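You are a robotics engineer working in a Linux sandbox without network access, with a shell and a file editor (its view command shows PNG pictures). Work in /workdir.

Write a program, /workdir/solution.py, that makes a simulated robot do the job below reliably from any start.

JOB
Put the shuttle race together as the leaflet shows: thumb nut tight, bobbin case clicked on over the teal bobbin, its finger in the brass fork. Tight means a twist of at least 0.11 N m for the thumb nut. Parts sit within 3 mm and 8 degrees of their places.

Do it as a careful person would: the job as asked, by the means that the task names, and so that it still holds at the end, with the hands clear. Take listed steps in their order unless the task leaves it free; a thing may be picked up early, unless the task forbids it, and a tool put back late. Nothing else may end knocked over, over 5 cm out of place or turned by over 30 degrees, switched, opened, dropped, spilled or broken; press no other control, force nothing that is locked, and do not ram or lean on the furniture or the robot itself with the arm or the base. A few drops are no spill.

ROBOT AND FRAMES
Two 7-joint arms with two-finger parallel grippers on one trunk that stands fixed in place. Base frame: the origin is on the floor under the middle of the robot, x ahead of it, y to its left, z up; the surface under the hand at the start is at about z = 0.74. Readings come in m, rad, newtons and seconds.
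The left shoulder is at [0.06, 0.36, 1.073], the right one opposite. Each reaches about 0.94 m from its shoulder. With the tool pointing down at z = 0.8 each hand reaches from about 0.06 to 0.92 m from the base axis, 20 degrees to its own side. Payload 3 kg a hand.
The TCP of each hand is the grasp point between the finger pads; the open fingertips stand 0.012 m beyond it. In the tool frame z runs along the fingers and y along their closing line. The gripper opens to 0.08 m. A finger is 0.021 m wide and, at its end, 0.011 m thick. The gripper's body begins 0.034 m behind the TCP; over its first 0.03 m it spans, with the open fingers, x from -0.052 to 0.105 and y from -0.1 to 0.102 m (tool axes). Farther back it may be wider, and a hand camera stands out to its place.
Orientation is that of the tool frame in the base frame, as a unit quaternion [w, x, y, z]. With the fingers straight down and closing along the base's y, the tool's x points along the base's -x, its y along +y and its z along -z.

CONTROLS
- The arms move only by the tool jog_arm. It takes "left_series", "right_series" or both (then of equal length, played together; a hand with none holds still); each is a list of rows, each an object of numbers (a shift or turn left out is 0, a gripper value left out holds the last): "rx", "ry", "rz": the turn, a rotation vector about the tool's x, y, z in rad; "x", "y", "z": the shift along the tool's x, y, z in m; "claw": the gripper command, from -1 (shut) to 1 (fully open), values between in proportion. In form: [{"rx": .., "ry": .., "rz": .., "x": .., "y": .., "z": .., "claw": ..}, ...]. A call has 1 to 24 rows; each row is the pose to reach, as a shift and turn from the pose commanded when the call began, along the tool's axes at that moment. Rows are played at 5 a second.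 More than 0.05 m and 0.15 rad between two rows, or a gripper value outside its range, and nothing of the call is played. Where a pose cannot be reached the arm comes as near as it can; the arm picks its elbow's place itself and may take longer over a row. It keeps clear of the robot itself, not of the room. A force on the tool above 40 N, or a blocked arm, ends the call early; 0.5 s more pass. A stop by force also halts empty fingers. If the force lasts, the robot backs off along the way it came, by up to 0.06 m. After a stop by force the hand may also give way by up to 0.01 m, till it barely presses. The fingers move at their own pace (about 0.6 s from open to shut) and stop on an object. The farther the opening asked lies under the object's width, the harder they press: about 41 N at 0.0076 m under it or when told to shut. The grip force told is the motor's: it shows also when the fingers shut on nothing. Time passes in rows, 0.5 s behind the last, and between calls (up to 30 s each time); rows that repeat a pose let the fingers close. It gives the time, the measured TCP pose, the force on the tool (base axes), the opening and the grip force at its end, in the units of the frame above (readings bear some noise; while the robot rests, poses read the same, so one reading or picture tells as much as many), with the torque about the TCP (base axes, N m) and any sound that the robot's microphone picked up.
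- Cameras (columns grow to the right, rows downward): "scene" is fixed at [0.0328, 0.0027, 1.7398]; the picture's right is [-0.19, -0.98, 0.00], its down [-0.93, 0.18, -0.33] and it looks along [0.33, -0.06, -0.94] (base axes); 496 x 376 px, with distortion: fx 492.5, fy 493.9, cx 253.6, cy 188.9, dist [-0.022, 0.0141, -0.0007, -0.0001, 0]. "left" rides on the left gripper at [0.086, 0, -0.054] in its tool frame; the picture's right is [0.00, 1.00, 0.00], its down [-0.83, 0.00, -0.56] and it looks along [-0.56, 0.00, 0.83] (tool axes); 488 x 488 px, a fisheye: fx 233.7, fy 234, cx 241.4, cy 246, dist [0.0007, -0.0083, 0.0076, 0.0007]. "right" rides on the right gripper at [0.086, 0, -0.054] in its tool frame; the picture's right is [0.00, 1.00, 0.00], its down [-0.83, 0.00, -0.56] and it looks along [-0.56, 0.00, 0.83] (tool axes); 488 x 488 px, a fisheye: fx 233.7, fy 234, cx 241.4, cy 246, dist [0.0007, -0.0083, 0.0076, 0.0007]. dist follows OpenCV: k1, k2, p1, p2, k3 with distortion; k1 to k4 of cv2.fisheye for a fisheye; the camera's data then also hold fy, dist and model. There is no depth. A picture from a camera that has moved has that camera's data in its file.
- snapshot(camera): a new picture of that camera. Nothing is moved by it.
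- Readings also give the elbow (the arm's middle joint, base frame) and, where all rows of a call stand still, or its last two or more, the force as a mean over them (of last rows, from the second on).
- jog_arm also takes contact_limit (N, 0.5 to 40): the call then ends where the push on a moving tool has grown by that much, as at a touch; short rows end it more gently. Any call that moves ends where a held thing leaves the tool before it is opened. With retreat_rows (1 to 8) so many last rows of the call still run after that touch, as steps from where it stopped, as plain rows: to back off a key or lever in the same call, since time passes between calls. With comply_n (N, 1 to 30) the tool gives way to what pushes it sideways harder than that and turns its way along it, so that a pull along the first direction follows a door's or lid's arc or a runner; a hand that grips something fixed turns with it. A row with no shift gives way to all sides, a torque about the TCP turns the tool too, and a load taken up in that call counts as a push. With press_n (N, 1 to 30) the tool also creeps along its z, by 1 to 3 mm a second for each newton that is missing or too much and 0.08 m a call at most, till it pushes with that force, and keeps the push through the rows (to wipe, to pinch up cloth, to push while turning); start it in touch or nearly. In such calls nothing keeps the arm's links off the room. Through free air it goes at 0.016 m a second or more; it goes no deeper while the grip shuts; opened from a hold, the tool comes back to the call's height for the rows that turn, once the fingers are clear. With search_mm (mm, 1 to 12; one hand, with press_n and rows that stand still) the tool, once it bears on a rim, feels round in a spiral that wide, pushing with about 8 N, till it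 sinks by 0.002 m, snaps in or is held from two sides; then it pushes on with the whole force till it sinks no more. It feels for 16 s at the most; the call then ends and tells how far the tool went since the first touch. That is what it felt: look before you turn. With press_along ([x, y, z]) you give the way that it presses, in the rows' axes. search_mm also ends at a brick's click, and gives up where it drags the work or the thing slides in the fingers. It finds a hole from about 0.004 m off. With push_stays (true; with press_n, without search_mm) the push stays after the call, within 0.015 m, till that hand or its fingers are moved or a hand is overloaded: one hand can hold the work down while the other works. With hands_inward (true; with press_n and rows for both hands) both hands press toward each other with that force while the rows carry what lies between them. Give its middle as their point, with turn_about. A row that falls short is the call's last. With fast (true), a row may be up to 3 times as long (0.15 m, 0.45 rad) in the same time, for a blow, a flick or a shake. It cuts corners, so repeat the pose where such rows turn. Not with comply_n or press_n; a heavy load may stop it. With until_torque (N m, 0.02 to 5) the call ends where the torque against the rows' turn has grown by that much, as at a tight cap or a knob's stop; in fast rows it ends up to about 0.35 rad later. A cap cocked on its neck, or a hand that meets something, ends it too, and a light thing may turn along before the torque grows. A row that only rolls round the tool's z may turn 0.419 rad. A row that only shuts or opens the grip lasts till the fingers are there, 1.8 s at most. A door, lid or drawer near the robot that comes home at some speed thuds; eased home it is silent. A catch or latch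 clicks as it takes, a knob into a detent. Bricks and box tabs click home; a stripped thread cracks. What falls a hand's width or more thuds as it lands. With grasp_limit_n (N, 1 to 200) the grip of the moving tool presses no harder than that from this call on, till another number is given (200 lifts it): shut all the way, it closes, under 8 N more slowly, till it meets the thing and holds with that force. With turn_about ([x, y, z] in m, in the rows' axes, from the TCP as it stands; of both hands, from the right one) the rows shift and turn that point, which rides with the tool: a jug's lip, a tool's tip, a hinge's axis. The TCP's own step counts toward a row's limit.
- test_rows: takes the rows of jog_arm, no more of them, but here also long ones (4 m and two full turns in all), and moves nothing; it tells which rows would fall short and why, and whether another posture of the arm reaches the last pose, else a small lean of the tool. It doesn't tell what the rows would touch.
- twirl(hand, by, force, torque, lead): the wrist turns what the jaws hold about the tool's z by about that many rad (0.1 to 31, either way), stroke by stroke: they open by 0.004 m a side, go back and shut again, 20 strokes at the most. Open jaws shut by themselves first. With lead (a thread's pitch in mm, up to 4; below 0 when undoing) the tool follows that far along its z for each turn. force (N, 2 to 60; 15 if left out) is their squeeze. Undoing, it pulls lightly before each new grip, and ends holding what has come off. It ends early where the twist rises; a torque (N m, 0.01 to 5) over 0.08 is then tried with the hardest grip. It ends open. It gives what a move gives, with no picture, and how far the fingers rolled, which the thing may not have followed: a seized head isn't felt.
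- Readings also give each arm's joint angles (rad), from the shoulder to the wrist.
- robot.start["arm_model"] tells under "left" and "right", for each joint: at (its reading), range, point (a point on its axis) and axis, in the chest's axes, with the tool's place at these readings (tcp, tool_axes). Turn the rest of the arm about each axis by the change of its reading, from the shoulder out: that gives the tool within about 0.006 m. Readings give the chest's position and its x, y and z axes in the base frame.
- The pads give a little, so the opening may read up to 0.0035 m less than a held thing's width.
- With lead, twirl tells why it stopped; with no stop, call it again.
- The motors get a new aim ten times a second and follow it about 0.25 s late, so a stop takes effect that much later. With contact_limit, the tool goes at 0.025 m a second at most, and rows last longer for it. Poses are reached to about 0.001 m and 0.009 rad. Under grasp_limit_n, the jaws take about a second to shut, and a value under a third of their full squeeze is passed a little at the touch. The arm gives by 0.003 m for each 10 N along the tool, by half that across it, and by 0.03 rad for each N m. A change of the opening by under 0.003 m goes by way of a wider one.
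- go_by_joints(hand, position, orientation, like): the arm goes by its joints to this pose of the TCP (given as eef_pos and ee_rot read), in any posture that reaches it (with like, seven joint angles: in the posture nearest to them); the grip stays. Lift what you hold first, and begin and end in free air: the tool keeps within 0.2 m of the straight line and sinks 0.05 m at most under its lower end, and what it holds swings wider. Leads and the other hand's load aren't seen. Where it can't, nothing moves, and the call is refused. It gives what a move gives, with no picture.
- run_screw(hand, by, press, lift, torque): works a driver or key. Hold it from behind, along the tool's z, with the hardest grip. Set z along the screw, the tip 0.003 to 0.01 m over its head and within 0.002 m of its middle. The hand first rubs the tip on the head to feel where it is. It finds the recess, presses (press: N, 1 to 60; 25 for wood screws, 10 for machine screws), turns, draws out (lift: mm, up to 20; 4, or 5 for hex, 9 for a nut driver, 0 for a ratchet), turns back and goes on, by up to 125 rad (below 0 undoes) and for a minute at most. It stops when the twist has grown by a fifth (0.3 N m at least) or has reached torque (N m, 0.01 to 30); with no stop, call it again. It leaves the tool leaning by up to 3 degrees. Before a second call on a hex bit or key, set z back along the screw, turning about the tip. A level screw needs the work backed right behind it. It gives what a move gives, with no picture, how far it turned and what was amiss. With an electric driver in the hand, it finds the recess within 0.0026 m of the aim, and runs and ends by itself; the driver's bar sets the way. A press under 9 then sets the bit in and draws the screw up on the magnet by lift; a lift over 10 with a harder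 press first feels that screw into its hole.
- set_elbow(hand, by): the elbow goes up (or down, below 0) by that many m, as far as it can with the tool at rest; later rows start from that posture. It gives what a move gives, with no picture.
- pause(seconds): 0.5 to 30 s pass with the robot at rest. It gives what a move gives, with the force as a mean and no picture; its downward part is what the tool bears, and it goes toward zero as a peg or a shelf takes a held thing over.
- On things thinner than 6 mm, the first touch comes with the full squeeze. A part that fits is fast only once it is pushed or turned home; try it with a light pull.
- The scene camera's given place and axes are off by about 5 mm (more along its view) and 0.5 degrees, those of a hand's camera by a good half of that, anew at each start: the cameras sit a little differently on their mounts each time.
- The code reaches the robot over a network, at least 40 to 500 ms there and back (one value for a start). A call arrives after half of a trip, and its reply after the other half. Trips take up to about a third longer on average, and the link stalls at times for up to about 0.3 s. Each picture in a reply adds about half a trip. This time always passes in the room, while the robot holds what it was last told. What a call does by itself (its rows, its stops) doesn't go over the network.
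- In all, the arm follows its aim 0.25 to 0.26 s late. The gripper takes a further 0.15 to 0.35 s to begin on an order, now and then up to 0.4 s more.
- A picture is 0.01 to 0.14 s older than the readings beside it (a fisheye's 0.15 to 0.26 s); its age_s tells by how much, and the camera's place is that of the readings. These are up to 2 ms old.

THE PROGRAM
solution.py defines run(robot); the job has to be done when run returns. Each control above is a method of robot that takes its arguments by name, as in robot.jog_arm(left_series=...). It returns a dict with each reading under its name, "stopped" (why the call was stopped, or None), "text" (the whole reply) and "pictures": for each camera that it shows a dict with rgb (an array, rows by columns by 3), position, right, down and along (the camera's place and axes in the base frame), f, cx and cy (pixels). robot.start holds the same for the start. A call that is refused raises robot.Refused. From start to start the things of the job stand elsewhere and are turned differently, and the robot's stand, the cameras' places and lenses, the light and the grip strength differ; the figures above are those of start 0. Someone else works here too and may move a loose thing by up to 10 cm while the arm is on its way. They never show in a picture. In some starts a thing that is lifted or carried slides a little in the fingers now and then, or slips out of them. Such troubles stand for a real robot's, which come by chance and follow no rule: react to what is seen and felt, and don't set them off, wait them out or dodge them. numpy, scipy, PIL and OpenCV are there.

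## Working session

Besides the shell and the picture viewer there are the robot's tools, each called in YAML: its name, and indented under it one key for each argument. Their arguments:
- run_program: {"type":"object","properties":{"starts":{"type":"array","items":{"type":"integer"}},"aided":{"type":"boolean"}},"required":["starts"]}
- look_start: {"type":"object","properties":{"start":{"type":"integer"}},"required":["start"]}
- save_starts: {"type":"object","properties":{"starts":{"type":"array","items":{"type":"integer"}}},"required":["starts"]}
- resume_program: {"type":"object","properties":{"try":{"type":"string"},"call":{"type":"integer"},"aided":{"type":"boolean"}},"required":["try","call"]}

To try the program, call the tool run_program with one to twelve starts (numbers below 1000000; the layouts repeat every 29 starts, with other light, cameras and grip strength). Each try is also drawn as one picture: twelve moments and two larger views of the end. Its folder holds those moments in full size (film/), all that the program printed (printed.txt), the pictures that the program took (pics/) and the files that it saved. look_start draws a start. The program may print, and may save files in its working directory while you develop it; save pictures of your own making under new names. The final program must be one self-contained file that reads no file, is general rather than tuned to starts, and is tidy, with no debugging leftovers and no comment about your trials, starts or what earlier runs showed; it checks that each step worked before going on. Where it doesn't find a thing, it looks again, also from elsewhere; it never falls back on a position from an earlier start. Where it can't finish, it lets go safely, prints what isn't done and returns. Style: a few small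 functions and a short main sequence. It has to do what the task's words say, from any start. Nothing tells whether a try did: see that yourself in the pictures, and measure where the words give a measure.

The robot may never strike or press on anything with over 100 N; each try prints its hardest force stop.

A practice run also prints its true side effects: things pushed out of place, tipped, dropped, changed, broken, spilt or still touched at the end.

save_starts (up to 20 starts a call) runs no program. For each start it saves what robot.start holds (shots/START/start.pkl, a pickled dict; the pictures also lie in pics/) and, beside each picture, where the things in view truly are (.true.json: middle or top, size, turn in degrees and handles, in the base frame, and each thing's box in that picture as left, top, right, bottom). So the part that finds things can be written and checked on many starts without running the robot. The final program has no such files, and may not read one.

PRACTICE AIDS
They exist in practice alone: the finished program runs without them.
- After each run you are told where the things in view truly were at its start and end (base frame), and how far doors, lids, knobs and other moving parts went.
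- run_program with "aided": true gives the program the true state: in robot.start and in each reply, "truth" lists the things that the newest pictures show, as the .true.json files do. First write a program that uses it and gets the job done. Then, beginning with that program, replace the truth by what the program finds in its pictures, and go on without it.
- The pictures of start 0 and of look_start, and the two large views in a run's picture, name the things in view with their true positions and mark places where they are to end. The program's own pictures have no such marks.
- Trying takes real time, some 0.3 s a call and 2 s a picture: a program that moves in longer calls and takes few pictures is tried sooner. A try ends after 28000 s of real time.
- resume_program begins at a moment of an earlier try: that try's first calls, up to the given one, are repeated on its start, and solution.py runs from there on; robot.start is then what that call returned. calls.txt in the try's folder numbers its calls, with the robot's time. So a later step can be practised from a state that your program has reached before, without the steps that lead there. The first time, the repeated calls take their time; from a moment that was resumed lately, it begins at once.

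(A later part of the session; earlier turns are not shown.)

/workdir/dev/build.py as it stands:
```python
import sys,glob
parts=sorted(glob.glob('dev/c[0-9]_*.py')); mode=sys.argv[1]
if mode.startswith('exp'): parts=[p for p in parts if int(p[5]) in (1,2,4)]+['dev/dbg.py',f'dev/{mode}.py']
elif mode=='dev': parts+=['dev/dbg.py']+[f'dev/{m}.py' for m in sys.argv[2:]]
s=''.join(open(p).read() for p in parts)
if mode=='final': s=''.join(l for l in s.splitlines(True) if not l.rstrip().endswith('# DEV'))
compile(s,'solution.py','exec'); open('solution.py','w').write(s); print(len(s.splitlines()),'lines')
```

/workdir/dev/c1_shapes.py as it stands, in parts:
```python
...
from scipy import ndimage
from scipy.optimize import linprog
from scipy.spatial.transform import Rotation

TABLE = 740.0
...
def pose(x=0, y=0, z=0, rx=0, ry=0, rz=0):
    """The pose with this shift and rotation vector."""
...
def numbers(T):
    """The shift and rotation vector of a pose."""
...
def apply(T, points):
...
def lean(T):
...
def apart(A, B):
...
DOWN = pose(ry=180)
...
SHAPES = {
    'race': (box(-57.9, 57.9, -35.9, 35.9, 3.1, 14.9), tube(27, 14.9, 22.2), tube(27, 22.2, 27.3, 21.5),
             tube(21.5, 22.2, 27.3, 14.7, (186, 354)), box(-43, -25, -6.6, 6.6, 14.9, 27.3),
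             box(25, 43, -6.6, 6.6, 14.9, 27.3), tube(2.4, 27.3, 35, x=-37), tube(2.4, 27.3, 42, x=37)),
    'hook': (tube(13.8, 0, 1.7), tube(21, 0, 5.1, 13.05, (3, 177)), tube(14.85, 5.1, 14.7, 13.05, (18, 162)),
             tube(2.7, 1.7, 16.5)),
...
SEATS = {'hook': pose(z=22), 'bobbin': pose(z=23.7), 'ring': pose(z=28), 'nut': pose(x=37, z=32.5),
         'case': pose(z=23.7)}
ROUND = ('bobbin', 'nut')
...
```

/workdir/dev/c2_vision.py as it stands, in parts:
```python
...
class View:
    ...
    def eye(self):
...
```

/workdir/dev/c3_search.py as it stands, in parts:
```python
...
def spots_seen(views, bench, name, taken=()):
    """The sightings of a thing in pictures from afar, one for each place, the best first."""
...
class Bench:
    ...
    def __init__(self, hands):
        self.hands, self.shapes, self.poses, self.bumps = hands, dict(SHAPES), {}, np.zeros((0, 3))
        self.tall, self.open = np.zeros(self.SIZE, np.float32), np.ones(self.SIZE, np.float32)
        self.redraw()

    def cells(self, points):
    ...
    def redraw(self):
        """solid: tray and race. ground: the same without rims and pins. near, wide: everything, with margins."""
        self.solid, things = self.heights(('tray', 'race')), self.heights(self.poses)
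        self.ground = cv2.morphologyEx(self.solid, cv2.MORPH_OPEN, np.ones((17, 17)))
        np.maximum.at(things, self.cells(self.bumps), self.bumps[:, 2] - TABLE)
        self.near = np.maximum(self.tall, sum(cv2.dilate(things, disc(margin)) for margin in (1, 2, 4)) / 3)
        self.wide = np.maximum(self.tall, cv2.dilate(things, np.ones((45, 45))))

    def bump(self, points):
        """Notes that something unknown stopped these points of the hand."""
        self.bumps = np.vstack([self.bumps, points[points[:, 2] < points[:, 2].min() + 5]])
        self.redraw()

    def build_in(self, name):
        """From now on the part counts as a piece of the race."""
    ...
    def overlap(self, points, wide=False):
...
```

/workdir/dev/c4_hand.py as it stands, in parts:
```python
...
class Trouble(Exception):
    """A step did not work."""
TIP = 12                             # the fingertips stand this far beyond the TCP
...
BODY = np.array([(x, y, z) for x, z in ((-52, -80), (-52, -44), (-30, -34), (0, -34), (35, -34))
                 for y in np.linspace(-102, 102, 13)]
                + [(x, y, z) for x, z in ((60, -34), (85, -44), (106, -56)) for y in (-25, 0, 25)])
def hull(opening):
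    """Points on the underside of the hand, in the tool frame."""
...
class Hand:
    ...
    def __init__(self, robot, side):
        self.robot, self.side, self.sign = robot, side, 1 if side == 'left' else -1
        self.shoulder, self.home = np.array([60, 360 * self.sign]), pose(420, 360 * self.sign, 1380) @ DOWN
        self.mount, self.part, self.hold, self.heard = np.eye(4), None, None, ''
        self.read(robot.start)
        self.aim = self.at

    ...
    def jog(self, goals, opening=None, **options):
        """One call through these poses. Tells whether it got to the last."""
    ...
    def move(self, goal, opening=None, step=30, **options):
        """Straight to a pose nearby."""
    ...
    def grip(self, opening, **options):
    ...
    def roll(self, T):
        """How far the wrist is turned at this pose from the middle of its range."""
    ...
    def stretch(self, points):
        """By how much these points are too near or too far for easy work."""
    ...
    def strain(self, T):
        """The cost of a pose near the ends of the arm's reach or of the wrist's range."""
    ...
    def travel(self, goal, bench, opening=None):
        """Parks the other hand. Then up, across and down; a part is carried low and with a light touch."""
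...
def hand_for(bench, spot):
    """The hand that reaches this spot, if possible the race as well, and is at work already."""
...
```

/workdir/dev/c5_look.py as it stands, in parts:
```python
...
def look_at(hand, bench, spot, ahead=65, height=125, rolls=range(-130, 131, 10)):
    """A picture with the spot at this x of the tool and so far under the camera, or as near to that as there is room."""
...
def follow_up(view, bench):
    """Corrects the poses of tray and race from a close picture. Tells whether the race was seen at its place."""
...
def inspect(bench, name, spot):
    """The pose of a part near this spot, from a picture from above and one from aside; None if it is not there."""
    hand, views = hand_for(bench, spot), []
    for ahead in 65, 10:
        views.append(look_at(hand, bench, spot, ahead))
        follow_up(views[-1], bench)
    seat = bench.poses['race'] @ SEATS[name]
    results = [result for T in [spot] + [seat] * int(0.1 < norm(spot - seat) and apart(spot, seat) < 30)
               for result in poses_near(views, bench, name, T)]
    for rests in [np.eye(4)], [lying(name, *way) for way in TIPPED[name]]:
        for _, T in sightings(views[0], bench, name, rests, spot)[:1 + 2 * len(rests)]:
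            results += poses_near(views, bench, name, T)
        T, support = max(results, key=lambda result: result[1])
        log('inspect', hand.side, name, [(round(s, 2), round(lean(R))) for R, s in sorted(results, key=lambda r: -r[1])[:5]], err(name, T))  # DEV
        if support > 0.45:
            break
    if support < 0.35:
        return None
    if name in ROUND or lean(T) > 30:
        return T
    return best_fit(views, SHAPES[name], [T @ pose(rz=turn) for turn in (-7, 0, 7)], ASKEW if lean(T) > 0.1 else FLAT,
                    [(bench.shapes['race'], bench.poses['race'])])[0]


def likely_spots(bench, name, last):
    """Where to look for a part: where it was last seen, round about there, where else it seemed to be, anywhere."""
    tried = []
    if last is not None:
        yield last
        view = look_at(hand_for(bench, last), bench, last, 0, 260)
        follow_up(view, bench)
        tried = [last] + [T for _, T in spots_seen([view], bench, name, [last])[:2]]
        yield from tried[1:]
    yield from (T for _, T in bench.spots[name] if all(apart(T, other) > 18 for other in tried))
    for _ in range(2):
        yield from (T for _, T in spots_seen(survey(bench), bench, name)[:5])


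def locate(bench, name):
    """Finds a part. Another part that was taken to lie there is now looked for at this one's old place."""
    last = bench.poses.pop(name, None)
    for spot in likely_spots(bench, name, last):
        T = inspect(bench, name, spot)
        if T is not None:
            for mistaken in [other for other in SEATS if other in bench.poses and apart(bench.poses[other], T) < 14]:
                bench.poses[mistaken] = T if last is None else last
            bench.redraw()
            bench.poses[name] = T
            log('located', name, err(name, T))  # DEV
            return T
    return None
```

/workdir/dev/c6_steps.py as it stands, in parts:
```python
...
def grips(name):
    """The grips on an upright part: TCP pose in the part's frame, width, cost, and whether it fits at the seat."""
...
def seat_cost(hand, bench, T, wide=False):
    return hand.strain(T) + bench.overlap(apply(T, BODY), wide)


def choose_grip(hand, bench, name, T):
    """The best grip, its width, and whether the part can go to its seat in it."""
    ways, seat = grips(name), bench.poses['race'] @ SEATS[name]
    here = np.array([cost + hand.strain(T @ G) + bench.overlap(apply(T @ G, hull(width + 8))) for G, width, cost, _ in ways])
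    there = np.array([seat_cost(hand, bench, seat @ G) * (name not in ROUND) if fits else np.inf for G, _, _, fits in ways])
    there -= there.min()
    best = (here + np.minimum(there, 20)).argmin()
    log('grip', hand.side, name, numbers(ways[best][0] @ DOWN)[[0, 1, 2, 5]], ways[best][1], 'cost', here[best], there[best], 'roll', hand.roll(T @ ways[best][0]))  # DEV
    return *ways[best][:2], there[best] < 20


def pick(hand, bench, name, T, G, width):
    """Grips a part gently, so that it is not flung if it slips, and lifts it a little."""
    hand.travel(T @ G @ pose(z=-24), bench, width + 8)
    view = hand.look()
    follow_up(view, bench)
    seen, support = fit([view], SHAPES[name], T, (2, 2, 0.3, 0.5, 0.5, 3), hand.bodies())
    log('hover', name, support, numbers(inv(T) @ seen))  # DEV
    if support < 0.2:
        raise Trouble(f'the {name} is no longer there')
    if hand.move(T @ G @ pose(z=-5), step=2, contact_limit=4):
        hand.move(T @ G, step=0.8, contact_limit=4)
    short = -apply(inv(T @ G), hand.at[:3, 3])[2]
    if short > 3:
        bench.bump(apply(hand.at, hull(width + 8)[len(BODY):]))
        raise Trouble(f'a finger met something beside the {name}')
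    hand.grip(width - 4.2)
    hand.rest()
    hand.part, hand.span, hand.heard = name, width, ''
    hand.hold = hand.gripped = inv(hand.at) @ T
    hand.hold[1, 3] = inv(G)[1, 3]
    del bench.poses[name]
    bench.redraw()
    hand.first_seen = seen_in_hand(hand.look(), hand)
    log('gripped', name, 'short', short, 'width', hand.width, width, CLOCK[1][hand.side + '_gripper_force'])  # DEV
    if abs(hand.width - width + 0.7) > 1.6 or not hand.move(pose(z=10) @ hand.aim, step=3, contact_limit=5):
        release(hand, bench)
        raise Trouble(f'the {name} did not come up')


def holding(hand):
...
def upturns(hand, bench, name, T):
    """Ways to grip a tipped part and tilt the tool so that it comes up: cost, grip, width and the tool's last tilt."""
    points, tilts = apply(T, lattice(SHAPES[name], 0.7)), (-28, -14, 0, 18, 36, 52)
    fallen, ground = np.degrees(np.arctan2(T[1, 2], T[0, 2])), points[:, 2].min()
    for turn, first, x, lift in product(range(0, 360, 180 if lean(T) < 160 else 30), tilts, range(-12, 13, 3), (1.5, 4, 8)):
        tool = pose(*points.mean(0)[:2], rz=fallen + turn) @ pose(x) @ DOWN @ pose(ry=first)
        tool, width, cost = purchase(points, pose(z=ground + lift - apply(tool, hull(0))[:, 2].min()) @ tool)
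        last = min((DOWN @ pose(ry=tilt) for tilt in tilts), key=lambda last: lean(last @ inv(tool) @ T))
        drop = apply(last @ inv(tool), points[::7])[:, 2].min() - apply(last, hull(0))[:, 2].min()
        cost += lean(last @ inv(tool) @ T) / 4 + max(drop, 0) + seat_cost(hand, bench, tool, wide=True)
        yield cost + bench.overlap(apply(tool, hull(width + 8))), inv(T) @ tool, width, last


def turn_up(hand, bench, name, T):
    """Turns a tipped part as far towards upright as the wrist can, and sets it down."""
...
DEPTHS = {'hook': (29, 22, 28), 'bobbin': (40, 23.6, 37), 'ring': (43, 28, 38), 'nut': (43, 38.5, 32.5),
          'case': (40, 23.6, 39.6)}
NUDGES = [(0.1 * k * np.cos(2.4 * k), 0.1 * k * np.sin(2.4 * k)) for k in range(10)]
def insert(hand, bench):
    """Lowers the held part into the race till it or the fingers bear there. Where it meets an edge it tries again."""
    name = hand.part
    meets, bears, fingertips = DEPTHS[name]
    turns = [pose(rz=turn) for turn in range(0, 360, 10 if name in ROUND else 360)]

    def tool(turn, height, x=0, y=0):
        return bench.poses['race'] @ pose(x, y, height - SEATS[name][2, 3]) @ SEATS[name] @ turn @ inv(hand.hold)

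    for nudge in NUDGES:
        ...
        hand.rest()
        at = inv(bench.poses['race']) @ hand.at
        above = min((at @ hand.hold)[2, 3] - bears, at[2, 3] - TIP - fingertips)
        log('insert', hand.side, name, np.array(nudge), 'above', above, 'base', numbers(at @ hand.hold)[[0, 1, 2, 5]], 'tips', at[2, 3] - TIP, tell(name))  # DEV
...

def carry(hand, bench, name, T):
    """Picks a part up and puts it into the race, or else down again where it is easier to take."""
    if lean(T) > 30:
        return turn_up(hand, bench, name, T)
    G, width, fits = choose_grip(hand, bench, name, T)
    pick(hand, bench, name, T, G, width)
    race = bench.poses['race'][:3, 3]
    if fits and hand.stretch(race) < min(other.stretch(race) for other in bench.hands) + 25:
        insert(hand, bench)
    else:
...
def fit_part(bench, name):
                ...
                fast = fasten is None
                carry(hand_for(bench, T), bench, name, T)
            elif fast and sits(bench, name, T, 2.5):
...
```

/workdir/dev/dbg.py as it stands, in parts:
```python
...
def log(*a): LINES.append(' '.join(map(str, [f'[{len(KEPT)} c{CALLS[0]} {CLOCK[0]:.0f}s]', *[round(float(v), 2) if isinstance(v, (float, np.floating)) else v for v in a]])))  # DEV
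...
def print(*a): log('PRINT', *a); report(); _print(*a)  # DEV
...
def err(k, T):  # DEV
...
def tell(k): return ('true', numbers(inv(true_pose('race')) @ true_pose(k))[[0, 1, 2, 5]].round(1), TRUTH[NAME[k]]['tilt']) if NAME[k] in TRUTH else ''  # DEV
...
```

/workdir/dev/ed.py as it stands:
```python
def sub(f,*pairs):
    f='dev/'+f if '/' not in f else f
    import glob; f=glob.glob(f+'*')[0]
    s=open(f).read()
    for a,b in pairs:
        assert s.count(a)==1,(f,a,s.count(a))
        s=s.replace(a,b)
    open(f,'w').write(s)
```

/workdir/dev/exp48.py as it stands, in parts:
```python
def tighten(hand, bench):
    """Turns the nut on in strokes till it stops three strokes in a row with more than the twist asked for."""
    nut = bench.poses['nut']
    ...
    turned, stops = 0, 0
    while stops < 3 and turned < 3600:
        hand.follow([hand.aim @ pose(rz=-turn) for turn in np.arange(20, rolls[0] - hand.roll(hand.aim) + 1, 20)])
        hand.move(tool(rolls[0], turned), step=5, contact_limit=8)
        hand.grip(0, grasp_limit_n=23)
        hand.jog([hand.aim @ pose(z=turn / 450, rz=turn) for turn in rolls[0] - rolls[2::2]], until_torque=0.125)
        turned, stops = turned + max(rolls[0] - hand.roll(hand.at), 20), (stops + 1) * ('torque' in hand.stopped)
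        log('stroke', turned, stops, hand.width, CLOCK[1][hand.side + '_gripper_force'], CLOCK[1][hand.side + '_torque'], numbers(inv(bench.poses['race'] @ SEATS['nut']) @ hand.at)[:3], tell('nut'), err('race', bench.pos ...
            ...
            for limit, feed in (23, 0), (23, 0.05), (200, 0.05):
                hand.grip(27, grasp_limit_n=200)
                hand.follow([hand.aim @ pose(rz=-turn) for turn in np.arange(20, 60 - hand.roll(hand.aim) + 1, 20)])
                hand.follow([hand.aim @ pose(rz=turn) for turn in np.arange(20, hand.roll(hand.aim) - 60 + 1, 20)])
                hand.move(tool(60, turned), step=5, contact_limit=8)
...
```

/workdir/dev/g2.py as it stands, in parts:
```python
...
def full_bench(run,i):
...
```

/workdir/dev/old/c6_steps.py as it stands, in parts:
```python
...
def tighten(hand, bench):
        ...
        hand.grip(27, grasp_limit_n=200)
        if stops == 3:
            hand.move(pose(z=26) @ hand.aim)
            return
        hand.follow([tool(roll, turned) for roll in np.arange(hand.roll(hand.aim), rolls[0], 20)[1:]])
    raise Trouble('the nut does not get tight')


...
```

```bash
cd /workdir && cp -r dev dev_backup_050 2>/dev/null; python3 - <<'EOF'
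import sys; sys.path.insert(0,'dev')
from ed import sub
sub('c3',
("self.hands, self.shapes, self.poses, self.bumps = hands, dict(SHAPES), {}, np.zeros((0, 3))", "self.hands, self.shapes, self.poses = hands, dict(SHAPES), {}"),
("        np.maximum.at(things, self.cells(self.bumps), self.bumps[:, 2] - TABLE)\n", ""),
('''    def bump(self, points):
        """Notes that something unknown stopped these points of the hand."""
        self.bumps = np.vstack([self.bumps, points[points[:, 2] < points[:, 2].min() + 5]])
        self.redraw()

''', ""))
sub('c4',
("self.mount, self.part, self.hold, self.heard = np.eye(4), None, None, ''", "self.mount, self.part, self.hold, self.heard, self.misses = np.eye(4), None, None, '', []"),
)
sub('c5',
("    if support < 0.35:\n        return None\n", "    if support < (0.28 if apart(T, seat) < 3 else 0.41 if name == 'nut' else 0.35):\n        return None\n"),
('''    """Where to look for a part: where it was last seen, round about there, where else it seemed to be, anywhere."""
    tried = []
    if last is not None:
        yield last
        view = look_at(hand_for(bench, last), bench, last, 0, 260)
        follow_up(view, bench)
        tried = [last] + [T for _, T in spots_seen([view], bench, name, [last])[:2]]
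        yield from tried[1:]
    yield from (T for _, T in bench.spots[name] if all(apart(T, other) > 18 for other in tried))
    for _ in range(2):
''', '''    """Where to look for a part: where it was last seen, round about there, where else it seemed to be, anywhere."""
    tried = []
    if last is not None:
        yield last
        with suppress(Trouble):
            view = look_at(hand_for(bench, last), bench, last, 0, 260)
            follow_up(view, bench)
            tried = [T for _, T in spots_seen([view], bench, name, [last])[:2]]
        yield from tried
        tried.append(last)
    yield from (T for _, T in bench.spots[name] if all(apart(T, other) > 18 for other in tried))
    for _ in range(2):
        yield bench.poses['race'] @ SEATS[name]
'''),
('''        T = inspect(bench, name, spot)
        if T is not None:
''', '''        T = None
        with suppress(Trouble):
            T = inspect(bench, name, spot)
        if T is not None:
'''))
sub('c6',
('''    return hand.strain(T) + bench.overlap(apply(T, BODY), wide)
''', '''    return hand.strain(T) + bench.overlap(apply(T, BODY), wide) / 2


def fingertips(tool, width):
    return apply(tool, np.array([[0, width / 2, TIP], [0, -width / 2, TIP]]))


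def grip_cost(hand, bench, tool, width, wide=False):
    """What speaks against a grip: strain, things in the way, and that one like it has failed before."""
    missed = sum(np.exp(-cdist(fingertips(tool, width), miss, 'sqeuclidean') / 20).sum() for miss in hand.misses)
    return seat_cost(hand, bench, tool, wide) + 3 * bench.overlap(apply(tool, hull(width + 8)[len(BODY):])) + 12 * missed
'''),
('''def choose_grip(hand, bench, name, T):
    """The best grip, its width, and whether the part can go to its seat in it."""
    ways, seat = grips(name), bench.poses['race'] @ SEATS[name]
    here = np.array([cost + hand.strain(T @ G) + bench.overlap(apply(T @ G, hull(width + 8))) for G, width, cost, _ in ways])
    there = np.array([seat_cost(hand, bench, seat @ G) * (name not in ROUND) if fits else np.inf for G, _, _, fits in ways])
    there -= there.min()
    best = (here + np.minimum(there, 20)).argmin()
    log('grip', hand.side, name, numbers(ways[best][0] @ DOWN)[[0, 1, 2, 5]], ways[best][1], 'cost', here[best], there[best], 'roll', hand.roll(T @ ways[best][0]))  # DEV
    return *ways[best][:2], there[best] < 20
''', '''def choose_grip(bench, name, T):
    """The best hand and grip, the grip's width, and whether the part can go to its seat in it."""
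    ways, seat = [(hand, *way) for hand in bench.hands for way in grips(name)], bench.poses['race'] @ SEATS[name]
    here = np.array([cost + grip_cost(hand, bench, T @ G, width) + hand.parked for hand, G, width, cost, _ in ways])
    there = np.array([0.6 * hand.stretch(seat[:3, 3]) + (0 if name in ROUND else seat_cost(hand, bench, seat @ G))
                      if fits else np.inf for hand, G, _, _, fits in ways])
    there -= there.min()
    best = (here + np.minimum(there, 20)).argmin()
    log('grip', ways[best][0].side, name, numbers(ways[best][1] @ DOWN)[[0, 1, 2, 5]], ways[best][2], 'cost', here[best], there[best], 'roll', ways[best][0].roll(T @ ways[best][1]), 'lean', lean(ways[best][1] @ DOWN))  # DEV
    return *ways[best][:3], there[best] < 20
'''),
('''    hand.travel(T @ G @ pose(z=-24), bench, width + 8)
''', '''    hand.misses.append(fingertips(T @ G, width))
    hand.travel(T @ G @ pose(z=-24), bench, width + 8)
'''),
('''        bench.bump(apply(hand.at, hull(width + 8)[len(BODY):]))
''', ''),
('''        raise Trouble(f'the {name} did not come up')
''', '''        raise Trouble(f'the {name} did not come up')
    hand.misses.pop()
'''),
('''        cost += lean(last @ inv(tool) @ T) / 4 + max(drop, 0) + seat_cost(hand, bench, tool, wide=True)
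        yield cost + bench.overlap(apply(tool, hull(width + 8))), inv(T) @ tool, width, last
''', '''        cost += lean(last @ inv(tool) @ T) / 4 + max(drop, 0) + grip_cost(hand, bench, tool, width, wide=True)
        yield cost, inv(T) @ tool, width, last
'''),
("'case': (40, 23.6, 39.6)}", "'case': (40, 23.6, 41)}"),
("    meets, bears, fingertips = DEPTHS[name]", "    meets, bears, tips = DEPTHS[name]"),
("at[2, 3] - TIP - fingertips)", "at[2, 3] - TIP - tips)"),
('''def carry(hand, bench, name, T):''', '''def carry(bench, name, T):'''),
('''        return turn_up(hand, bench, name, T)
    G, width, fits = choose_grip(hand, bench, name, T)
    pick(hand, bench, name, T, G, width)
    race = bench.poses['race'][:3, 3]
    if fits and hand.stretch(race) < min(other.stretch(race) for other in bench.hands) + 25:
''', '''        return turn_up(hand_for(bench, T), bench, name, T)
    hand, G, width, fits = choose_grip(bench, name, T)
    pick(hand, bench, name, T, G, width)
    if fits:
'''),
("carry(hand_for(bench, T), bench, name, T)", "carry(bench, name, T)"),
('''    """Turns the nut on in strokes till it stops three strokes in a row with more than the twist asked for."""''',
 '''    """Turns the nut on in strokes till three of them stop at more than the twist asked for. As the wrist swings back
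    after such a stop, the last turn is a slow one, in which the pads slip at about 0.19 N m."""'''),
('''    while stops < 3 and turned < 3600:
''', '''    while stops < 3 and turned < 3600:
        hand.grip(27, grasp_limit_n=200)
'''),
("max(rolls[0] - hand.roll(hand.at), 20), (stops + 1) * ('torque' in hand.stopped)", "max(rolls[0] - hand.roll(hand.at), 20), stops + ('torque' in hand.stopped)"),
('''        hand.grip(27, grasp_limit_n=200)
    hand.move(pose(z=26) @ hand.aim)
''', '''    if stops == 3:
        hand.jog([hand.aim @ pose(z=turn / 40, rz=turn) for turn in np.linspace(2.5, 60, 24)])
        log('last turn', hand.stopped, hand.width, CLOCK[1][hand.side + '_torque'], tell('nut'), err('race', bench.poses['race']))  # DEV
    hand.grip(27, grasp_limit_n=200)
    hand.move(pose(z=26) @ hand.aim)
'''))
sub('c1', ("from scipy.optimize import linprog\n", "from scipy.optimize import linprog\nfrom scipy.spatial.distance import cdist\n"))
EOF
cat > dev/g3.py <<'EOF'
from g2 import *
t.log=print
v,b,vs=full_bench(sys.argv[1],int(sys.argv[2])); name=sys.argv[3]
T=b.poses.pop(name); b.redraw()
for i in range(5):
    t0=time.time(); h,G,w,f=choose_grip(b,name,T); h.misses.append(fingertips(T@G,w)); print('    ',round(time.time()-t0,1),'s; body',b.overlap(apply(T@G,BODY)).round(1),'tips',b.overlap(apply(T@G,hull(w+8)[len(BODY):])).round(1),'strain',round(h.strain(T@G),1))
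EOF
python3 dev/g3.py 047_start1 26 bobbin; python3 dev/g3.py 047_start12 65 ring
```

```text
grip right bobbin [  0.69  -3.94  18.5  100.  ] 20.2 cost 21.84805170122067 0.0 roll 57.85170554448155 lean 0.0
     0.2 s; body 22.3 tips 1.0 strain 0.3
grip right bobbin [  1.22  -6.89  15.   100.  ] 20.2 cost 34.58512033858537 0.0 roll 58.15741166877834 lean 0.0
     0.2 s; body 38.0 tips 0.0 strain 0.3
grip right bobbin [-1.22 -6.89 18.5  80.  ] 20.2 cost 40.059766839654955 0.0 roll 38.17146966665379 lean 8.537736462515939e-07
     0.2 s; body 26.1 tips 0.0 strain 0.2
grip right bobbin [  0.   -0.   18.5 100. ] 20.2 cost 50.197658280552574 0.0 roll 57.4429389689453 lean 0.0
     0.2 s; body 22.3 tips 5.7 strain 0.3
grip right bobbin [  2.39  -6.58  18.5  110.  ] 20.2 cost 54.082023483070834 0.0 roll 68.11775284879207 lean 0.0
     0.3 s; body 24.2 tips 0.0 strain 0.3
grip left ring [  0.   -0.   13.2 135. ] 53.8 cost 57.312373796434414 0.4500000000410243 roll -60.041823709857795 lean 0.0
     0.0 s; body 48.4 tips 0.0 strain 26.9
grip left ring [  0.   -0.   13.2 135. ] 53.8 cost 81.31237379643441 0.4500000000410243 roll -60.041823709857795 lean 0.0
     0.0 s; body 48.4 tips 0.0 strain 26.9
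grip right ring [  0.   17.   17.2 -90. ] 13.8 cost 69.47556653266608 inf roll -69.34030518747949 lean 0.0
     0.0 s; body 0.0 tips 18.0 strain 7.6
grip left ring [  0.    19.9   18.84 -89.51] 13.8 cost 73.02175598711489 inf roll 75.68429147066445 lean 14.0
     0.0 s; body 0.0 tips 19.3 strain 0.4
grip right ring [ -0.    0.   13.2 -45. ] 53.8 cost 76.2743350536901 111.48241998140357 roll -23.832156861636918 lean 0.0
     0.0 s; body 106.0 tips 0.0 strain 17.0
```

```bash
cd /workdir && python3 dev/g2.py 047_start12 65 ring
```

```text
left
[[  34.5   14.8    0.4    0.    19.3   75.7   14.    13.8    0.    19.9   18.8]
 [  34.6   14.8    0.5    0.    19.3 -104.3   14.    13.8    0.    19.9   18.8]
 [  40.7    7.8   14.9    0.    18.    75.6    0.    13.8    0.    17.    17.2]
 [  40.9    7.8   15.1    0.    18.  -104.4    0.    13.8    0.    17.    17.2]
 [  46.2    7.     0.4    0.    38.8   76.    14.    13.8    0.    27.7   18.8]
 [  46.4    7.     0.5    0.    38.8 -104.    14.    13.8    0.    27.7   18.8]]
[[ 81.5   6.2  26.9  48.4   0.  -60.    0.   53.8   0.   -0.   13.2]
 [139.4   6.2  27.2 106.    0.  120.    0.   53.8  -0.    0.   13.2]
 [177.9  10.   11.9 156.    0.  -17.5   0.   13.7  39.   -0.   13.2]
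 [284.2  10.  118.2 156.    0.  162.5   0.   13.7  39.    0.   13.2]]
right
[[ 33.4   7.8   7.6   0.   18.  -69.3   0.   13.8   0.   17.   17.2]
 [ 33.6   7.8   7.8   0.   18.  110.7   0.   13.8   0.   17.   17.2]
 [ 34.4  14.8   0.3   0.   19.3 -69.4  14.   13.8   0.   19.9  18.8]
 [ 34.6  14.8   0.6   0.   19.3 110.6  14.   13.8   0.   19.9  18.8]
 [ 44.9   0.    4.5   0.   40.3 -69.6   0.   13.8   0.   24.8  17.2]
 [ 45.1   0.    4.7   0.   40.3 110.4   0.   13.8   0.   24.8  17.2]]
[[ 129.3    6.2   17.   106.     0.   -23.8    0.    53.8   -0.     0.    13.2]
 [ 140.8    6.2   86.2   48.4    0.   156.2    0.    53.8    0.    -0.    13.2]
 [ 197.7   10.    31.7  156.     0.    18.6    0.    13.7   39.     0.    13.2]
 [ 296.8   10.   130.8  156.     0.  -161.4    0.    13.7   39.    -0.    13.2]]
```

View /workdir/view/a.png

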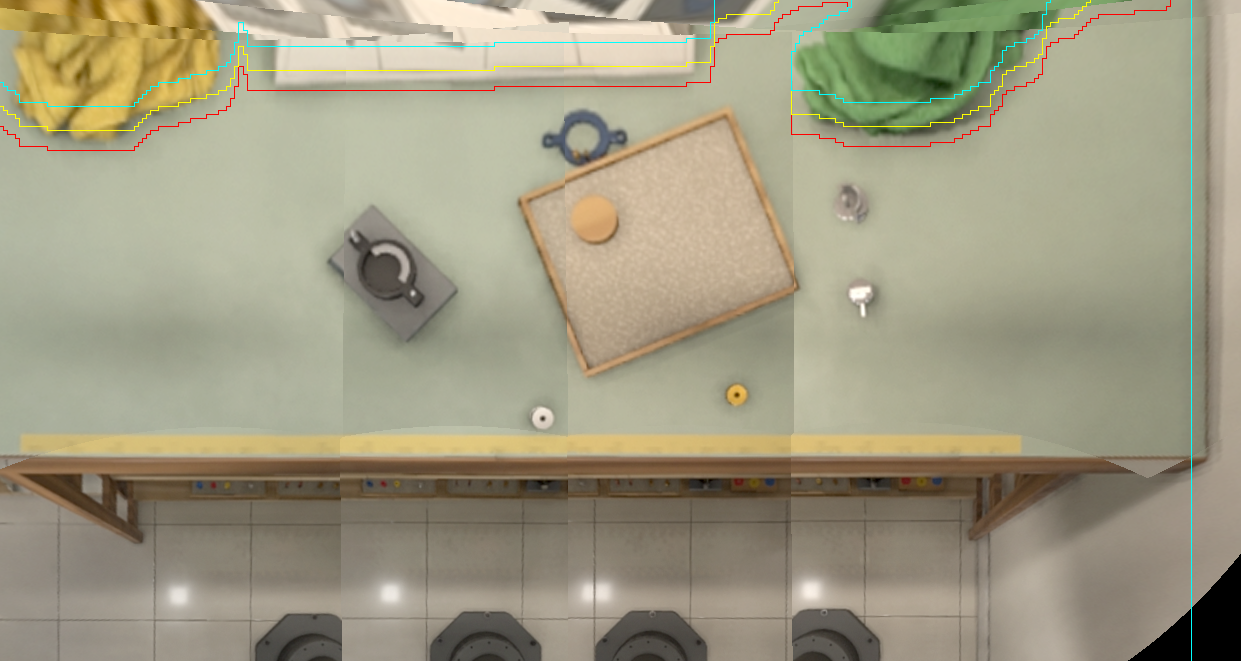

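```bash
cd /workdir && python3 - <<'EOF'
import sys; sys.path.insert(0,'dev')
from ed import sub
sub('c6',
("for tilt in ((0, -14, 14) if tips > 2 else (0,))]", "for tilt in ((0, -14, 14) if tips > 2 else (0, -7, 7))]"),
("""        ways += [grip(turn, 39, 0, 1.2, 13.7, 10, False) for turn in (0, 180)]
""", """        ways += [grip(turn, 39, 0, 1.2, 13.7, 10, False) for turn in (0, 180)]
        ways += [grip(turn, 0, 28.5, 1.2, 30.6, 10, False) for turn in (-90, 90)]
"""))
EOF
python3 dev/g3.py 047_start12 65 ring; python3 dev/build.py dev
```

```text
grip left ring [ 28.5    1.46  14.11 -89.88] 30.6 cost 15.645432359437654 inf roll 73.21191902867287 lean 7.000000000000024
     0.0 s; body 0.0 tips 0.0 strain 2.1
grip right ring [ 28.5    1.46  14.11 -89.88] 30.6 cost 20.540984956315892 inf roll -70.74037643066264 lean 7.000000000000024
     0.0 s; body 0.0 tips 0.0 strain 7.0
grip right ring [ -1.03   1.03  14.11 -44.94] 53.8 cost 34.15564724776806 inf roll -23.793792292208195 lean 7.000000000000024
     0.0 s; body 44.6 tips 0.0 strain 2.1
grip left ring [  0.   -0.   13.2 135. ] 53.8 cost 57.3123738256184 0.4500000000410243 roll -60.041823709857795 lean 0.0
     0.0 s; body 48.4 tips 0.0 strain 26.9
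grip left ring [ 28.5    1.46  14.11 -89.88] 30.6 cost 39.645432388621636 inf roll 73.21191902867287 lean 7.000000000000024
     0.0 s; body 0.0 tips 0.0 strain 2.1
1200 lines
```

run_program:
  starts: [1,8,12,16,17,18,19,20]
  aided: true

```text
start 1: the program ran to its end; ended at 839 s after 453 calls; force stops 0; side effects: none; picture: runs/051_start1/film.png
truly, at the start (base frame, m): shuttle race middle [0.605, -0.077, 0.761], turned -8.0 degrees; shuttle hook middle [0.647, -0.209, 0.749], turned -94.0 degrees; teal bobbin middle [0.606, -0.385, 0.746], turned -108.0 degrees; race ring middle [0.49, 0.071, 0.746], turned -139.0 degrees; thumb nut middle [0.635, -0.319, 0.748], turned -35.0 degrees; bobbin case middle [0.511, -0.334, 0.755], turned 46.0 degrees; leaflet middle [0.813, -0.154, 0.873], turned -99.0 degrees; shuttle parts tray middle [0.525, -0.26, 0.747], turned -90.0 degrees; yellow t-shirt middle [0.756, 0.299, 0.777]; green long-sleeved top middle [0.753, -0.503, 0.769]
truly, at the end (base frame, m): shuttle race middle [0.605, -0.077, 0.761], turned -9.0 degrees; shuttle hook middle [0.607, -0.074, 0.771], turned -8.0 degrees; race ring middle [0.605, -0.077, 0.774], turned -9.0 degrees; thumb nut middle [0.642, -0.083, 0.781], turned -38.0 degrees; bobbin case middle [0.607, -0.071, 0.773], turned -7.0 degrees; leaflet middle [0.813, -0.154, 0.873], turned -99.0 degrees; shuttle parts tray middle [0.525, -0.26, 0.747], turned -90.0 degrees; yellow t-shirt middle [0.756, 0.299, 0.777]
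The shuttle race is together.

start 8: the program ran to its end; ended at 1650 s after 823 calls; force stops 0; side effects: none; picture: runs/051_start8/film.png
truly, at the start (base frame, m): shuttle race middle [0.479, 0.08, 0.761], turned 104.0 degrees; shuttle hook middle [0.543, -0.03, 0.749], turned -175.0 degrees; teal bobbin middle [0.369, 0.131, 0.746], turned -142.0 degrees; race ring middle [0.308, -0.036, 0.746], turned 100.0 degrees; thumb nut middle [0.48, -0.366, 0.748], turned 73.0 degrees; bobbin case middle [0.29, -0.272, 0.749], turned 49.0 degrees; shuttle parts tray middle [0.425, -0.21, 0.747], turned -90.0 degrees; green long-sleeved top middle [0.653, -0.453, 0.769]; leaflet middle [0.709, -0.073, 0.873], turned -91.0 degrees; yellow t-shirt middle [0.656, 0.349, 0.777]
truly, at the end (base frame, m): shuttle race middle [0.478, 0.08, 0.761], turned 104.0 degrees; shuttle hook middle [0.475, 0.08, 0.771], turned 104.0 degrees; race ring middle [0.478, 0.08, 0.774], turned 104.0 degrees; thumb nut middle [0.469, 0.116, 0.781], turned 103.0 degrees; bobbin case middle [0.473, 0.079, 0.773], turned 104.0 degrees; leaflet middle [0.719, -0.072, 0.873], turned -93.0 degrees; shuttle parts tray middle [0.425, -0.21, 0.747], turned -90.0 degrees; yellow t-shirt middle [0.656, 0.349, 0.777]
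Looking again: stopped in row 5 (left hand): the held thing left the tool; the commanded pose is now the measured one.
Looking again: the hook is no longer there.
Looking again: a finger met something beside the hook.
Looking again: the hook is no longer there.
Looking again: a finger met something beside the hook.
Looking again: a finger met something beside the hook.
Looking again: the bobbin is no longer there.
Looking again: stopped in row 12 (left hand): the held thing left the tool; the commanded pose is now the measured one.
The shuttle race is together.

start 12: the program ran to its end; ended at 821 s after 407 calls; force stops 0; side effects: none; picture: runs/051_start12/film.png
truly, at the start (base frame, m): shuttle race middle [0.632, 0.18, 0.761], turned 46.0 degrees; shuttle hook middle [0.705, -0.28, 0.749], turned -151.0 degrees; teal bobbin middle [0.493, 0.031, 0.746], turned 96.0 degrees; race ring middle [0.77, -0.013, 0.746], turned 92.0 degrees; thumb nut middle [0.516, -0.164, 0.748], turned -161.0 degrees; bobbin case middle [0.608, -0.293, 0.749], turned 98.0 degrees; shuttle parts tray middle [0.664, -0.088, 0.747], turned -67.0 degrees; green long-sleeved top middle [0.853, -0.353, 0.769]; yellow t-shirt middle [0.856, 0.45, 0.777]
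truly, at the end (base frame, m): shuttle race middle [0.633, 0.179, 0.761], turned 45.0 degrees; shuttle hook middle [0.631, 0.181, 0.771], turned 45.0 degrees; race ring middle [0.632, 0.179, 0.774], turned 45.0 degrees; thumb nut middle [0.659, 0.206, 0.781], turned -151.0 degrees; bobbin case middle [0.629, 0.183, 0.773], turned 45.0 degrees; shuttle parts tray middle [0.664, -0.088, 0.747], turned -67.0 degrees; leaflet middle [0.923, 0.09, 0.873], turned -89.0 degrees; yellow t-shirt middle [0.856, 0.45, 0.777]
truly, parts that move: mailer front wall turns from 90 (shut) to 0 (open) degrees: 0 at the start, 0 to 0 on the way, 0 at the end
The shuttle race is together.

start 16: the program ran to its end; ended at 640 s after 339 calls; force stops 0; side effects: none; picture: runs/051_start16/film.png
truly, at the start (base frame, m): shuttle race middle [0.444, 0.183, 0.761], turned 11.0 degrees; shuttle hook middle [0.376, -0.273, 0.749], turned 151.0 degrees; teal bobbin middle [0.488, 0.059, 0.746], turned 136.0 degrees; race ring middle [0.51, -0.203, 0.756], turned -64.0 degrees; thumb nut middle [0.611, -0.246, 0.748], turned -36.0 degrees; bobbin case middle [0.59, 0.223, 0.749], turned 110.0 degrees; leaflet middle [0.758, -0.008, 0.873], turned -88.0 degrees; yellow t-shirt middle [0.706, 0.45, 0.777]; green long-sleeved top middle [0.703, -0.353, 0.769]; shuttle parts tray middle [0.475, -0.11, 0.747], turned -90.0 degrees
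truly, at the end (base frame, m): shuttle race middle [0.444, 0.183, 0.761], turned 11.0 degrees; shuttle hook middle [0.444, 0.187, 0.771], turned 15.0 degrees; race ring middle [0.444, 0.183, 0.774], turned 11.0 degrees; thumb nut middle [0.481, 0.19, 0.781], turned -14.0 degrees; bobbin case middle [0.444, 0.189, 0.773], turned 10.0 degrees; shuttle parts tray middle [0.475, -0.11, 0.747], turned -90.0 degrees; leaflet middle [0.758, -0.008, 0.873], turned -88.0 degrees; yellow t-shirt middle [0.706, 0.45, 0.777]
The shuttle race is together.

start 17: the program ran to its end; ended at 773 s after 422 calls; force stops 0; side effects: none; picture: runs/051_start17/film.png
truly, at the start (base frame, m): shuttle race middle [0.465, 0.223, 0.761], turned 105.0 degrees; shuttle hook middle [0.647, -0.133, 0.749], turned -108.0 degrees; teal bobbin middle [0.458, -0.059, 0.752], turned 116.0 degrees; race ring middle [0.5, 0.061, 0.746], turned -145.0 degrees; thumb nut middle [0.394, 0.07, 0.748], turned -12.0 degrees; bobbin case middle [0.547, -0.095, 0.755], turned -41.0 degrees; shuttle parts tray middle [0.525, -0.11, 0.747], turned -90.0 degrees; yellow t-shirt middle [0.756, 0.449, 0.777]
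truly, at the end (base frame, m): shuttle race middle [0.463, 0.222, 0.761], turned 105.0 degrees; shuttle hook middle [0.461, 0.221, 0.771], turned 103.0 degrees; race ring middle [0.464, 0.222, 0.774], turned 105.0 degrees; thumb nut middle [0.454, 0.258, 0.781], turned -12.0 degrees; bobbin case middle [0.458, 0.22, 0.773], turned 105.0 degrees; leaflet middle [0.802, 0.118, 0.873], turned -92.0 degrees; shuttle parts tray middle [0.525, -0.11, 0.747], turned -90.0 degrees; yellow t-shirt middle [0.756, 0.449, 0.777]
Looking again: stopped in row 7 (right hand): the held thing left the tool; the commanded pose is now the measured one.
Looking again: a finger met something beside the hook.
Looking again: stopped in row 10 (right hand): the held thing left the tool; the commanded pose is now the measured one.
Looking again: the bobbin is no longer there.
Looking again: stopped in row 15 (left hand): the held thing left the tool; the commanded pose is now the measured one.
The shuttle race is together.

start 18: the program ran to its end; ended at 607 s after 357 calls; force stops 0; side effects: none; picture: runs/051_start18/film.png
truly, at the start (base frame, m): shuttle race middle [0.412, 0.064, 0.761], turned -96.0 degrees; shuttle hook middle [0.591, -0.088, 0.749], turned 180.0 degrees; teal bobbin middle [0.398, -0.219, 0.746], turned -73.0 degrees; race ring middle [0.539, -0.385, 0.755], turned -110.0 degrees; thumb nut middle [0.631, -0.278, 0.748], turned -170.0 degrees; bobbin case middle [0.445, -0.073, 0.749], turned -11.0 degrees; shuttle parts tray middle [0.525, -0.26, 0.747], turned -90.0 degrees; yellow t-shirt middle [0.756, 0.299, 0.777]; green long-sleeved top middle [0.753, -0.503, 0.769]; leaflet middle [0.816, -0.121, 0.873], turned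 -84.0 degrees
truly, at the end (base frame, m): shuttle race middle [0.411, 0.063, 0.761], turned -95.0 degrees; shuttle hook middle [0.414, 0.062, 0.771], turned -98.0 degrees; teal bobbin middle [0.411, 0.062, 0.77], turned -56.0 degrees; race ring middle [0.412, 0.063, 0.774], turned -96.0 degrees; thumb nut middle [0.408, 0.026, 0.781], turned -152.0 degrees; bobbin case middle [0.417, 0.062, 0.773], turned -91.0 degrees; shuttle parts tray middle [0.525, -0.26, 0.747], turned -90.0 degrees; yellow t-shirt middle [0.756, 0.299, 0.777]; leaflet middle [0.816, -0.121, 0.873], turned -84.0 degrees
The shuttle race is together.

start 19: the program ran to its end; ended at 679 s after 336 calls; force stops 0; side effects: none; picture: runs/051_start19/film.png
truly, at the start (base frame, m): shuttle race middle [0.406, 0.115, 0.761], turned -95.0 degrees; shuttle hook middle [0.318, 0.058, 0.749], turned 52.0 degrees; teal bobbin middle [0.368, -0.363, 0.746], turned 31.0 degrees; race ring middle [0.264, -0.216, 0.746], turned 65.0 degrees; thumb nut middle [0.551, -0.149, 0.748], turned -68.0 degrees; bobbin case middle [0.364, -0.235, 0.755], turned 73.0 degrees; green long-sleeved top middle [0.653, -0.453, 0.769]; yellow t-shirt middle [0.656, 0.349, 0.777]; leaflet middle [0.716, -0.088, 0.873], turned -95.0 degrees; shuttle parts tray middle [0.4, -0.203, 0.747], turned -94.0 degrees
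truly, at the end (base frame, m): shuttle race middle [0.405, 0.115, 0.761], turned -96.0 degrees; shuttle hook middle [0.409, 0.116, 0.771], turned -96.0 degrees; race ring middle [0.405, 0.116, 0.774], turned -95.0 degrees; thumb nut middle [0.401, 0.079, 0.781], turned -85.0 degrees; bobbin case middle [0.411, 0.115, 0.773], turned -94.0 degrees; shuttle parts tray middle [0.4, -0.203, 0.747], turned -94.0 degrees; yellow t-shirt middle [0.656, 0.349, 0.777]; leaflet middle [0.716, -0.088, 0.873], turned -95.0 degrees
The shuttle race is together.

start 20: the program ran to its end; ended at 648 s after 377 calls; force stops 0; side effects: none; picture: runs/051_start20/film.png
truly, at the start (base frame, m): shuttle race middle [0.477, 0.112, 0.761], turned 99.0 degrees; shuttle hook middle [0.548, -0.144, 0.749], turned -12.0 degrees; teal bobbin middle [0.315, -0.093, 0.746], turned 18.0 degrees; race ring middle [0.455, -0.038, 0.76], turned 68.0 degrees; thumb nut middle [0.47, -0.178, 0.754], turned 87.0 degrees; bobbin case middle [0.3, -0.041, 0.749], turned -164.0 degrees; leaflet middle [0.707, 0.05, 0.873], turned -85.0 degrees; green long-sleeved top middle [0.653, -0.353, 0.769]; yellow t-shirt middle [0.656, 0.45, 0.777]; shuttle parts tray middle [0.432, -0.108, 0.747], turned -93.0 degrees
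truly, at the end (base frame, m): shuttle race middle [0.477, 0.112, 0.761], turned 100.0 degrees; shuttle hook middle [0.474, 0.112, 0.771], turned 102.0 degrees; race ring middle [0.478, 0.112, 0.774], turned 100.0 degrees; thumb nut middle [0.471, 0.149, 0.781], turned 96.0 degrees; bobbin case middle [0.471, 0.112, 0.773], turned 101.0 degrees; leaflet middle [0.707, 0.05, 0.873], turned -85.0 degrees; shuttle parts tray middle [0.432, -0.108, 0.747], turned -93.0 degrees; yellow t-shirt middle [0.656, 0.45, 0.777]
Looking again: stopped in row 7 (left hand): the held thing left the tool; the commanded pose is now the measured one.
The shuttle race is together.
```

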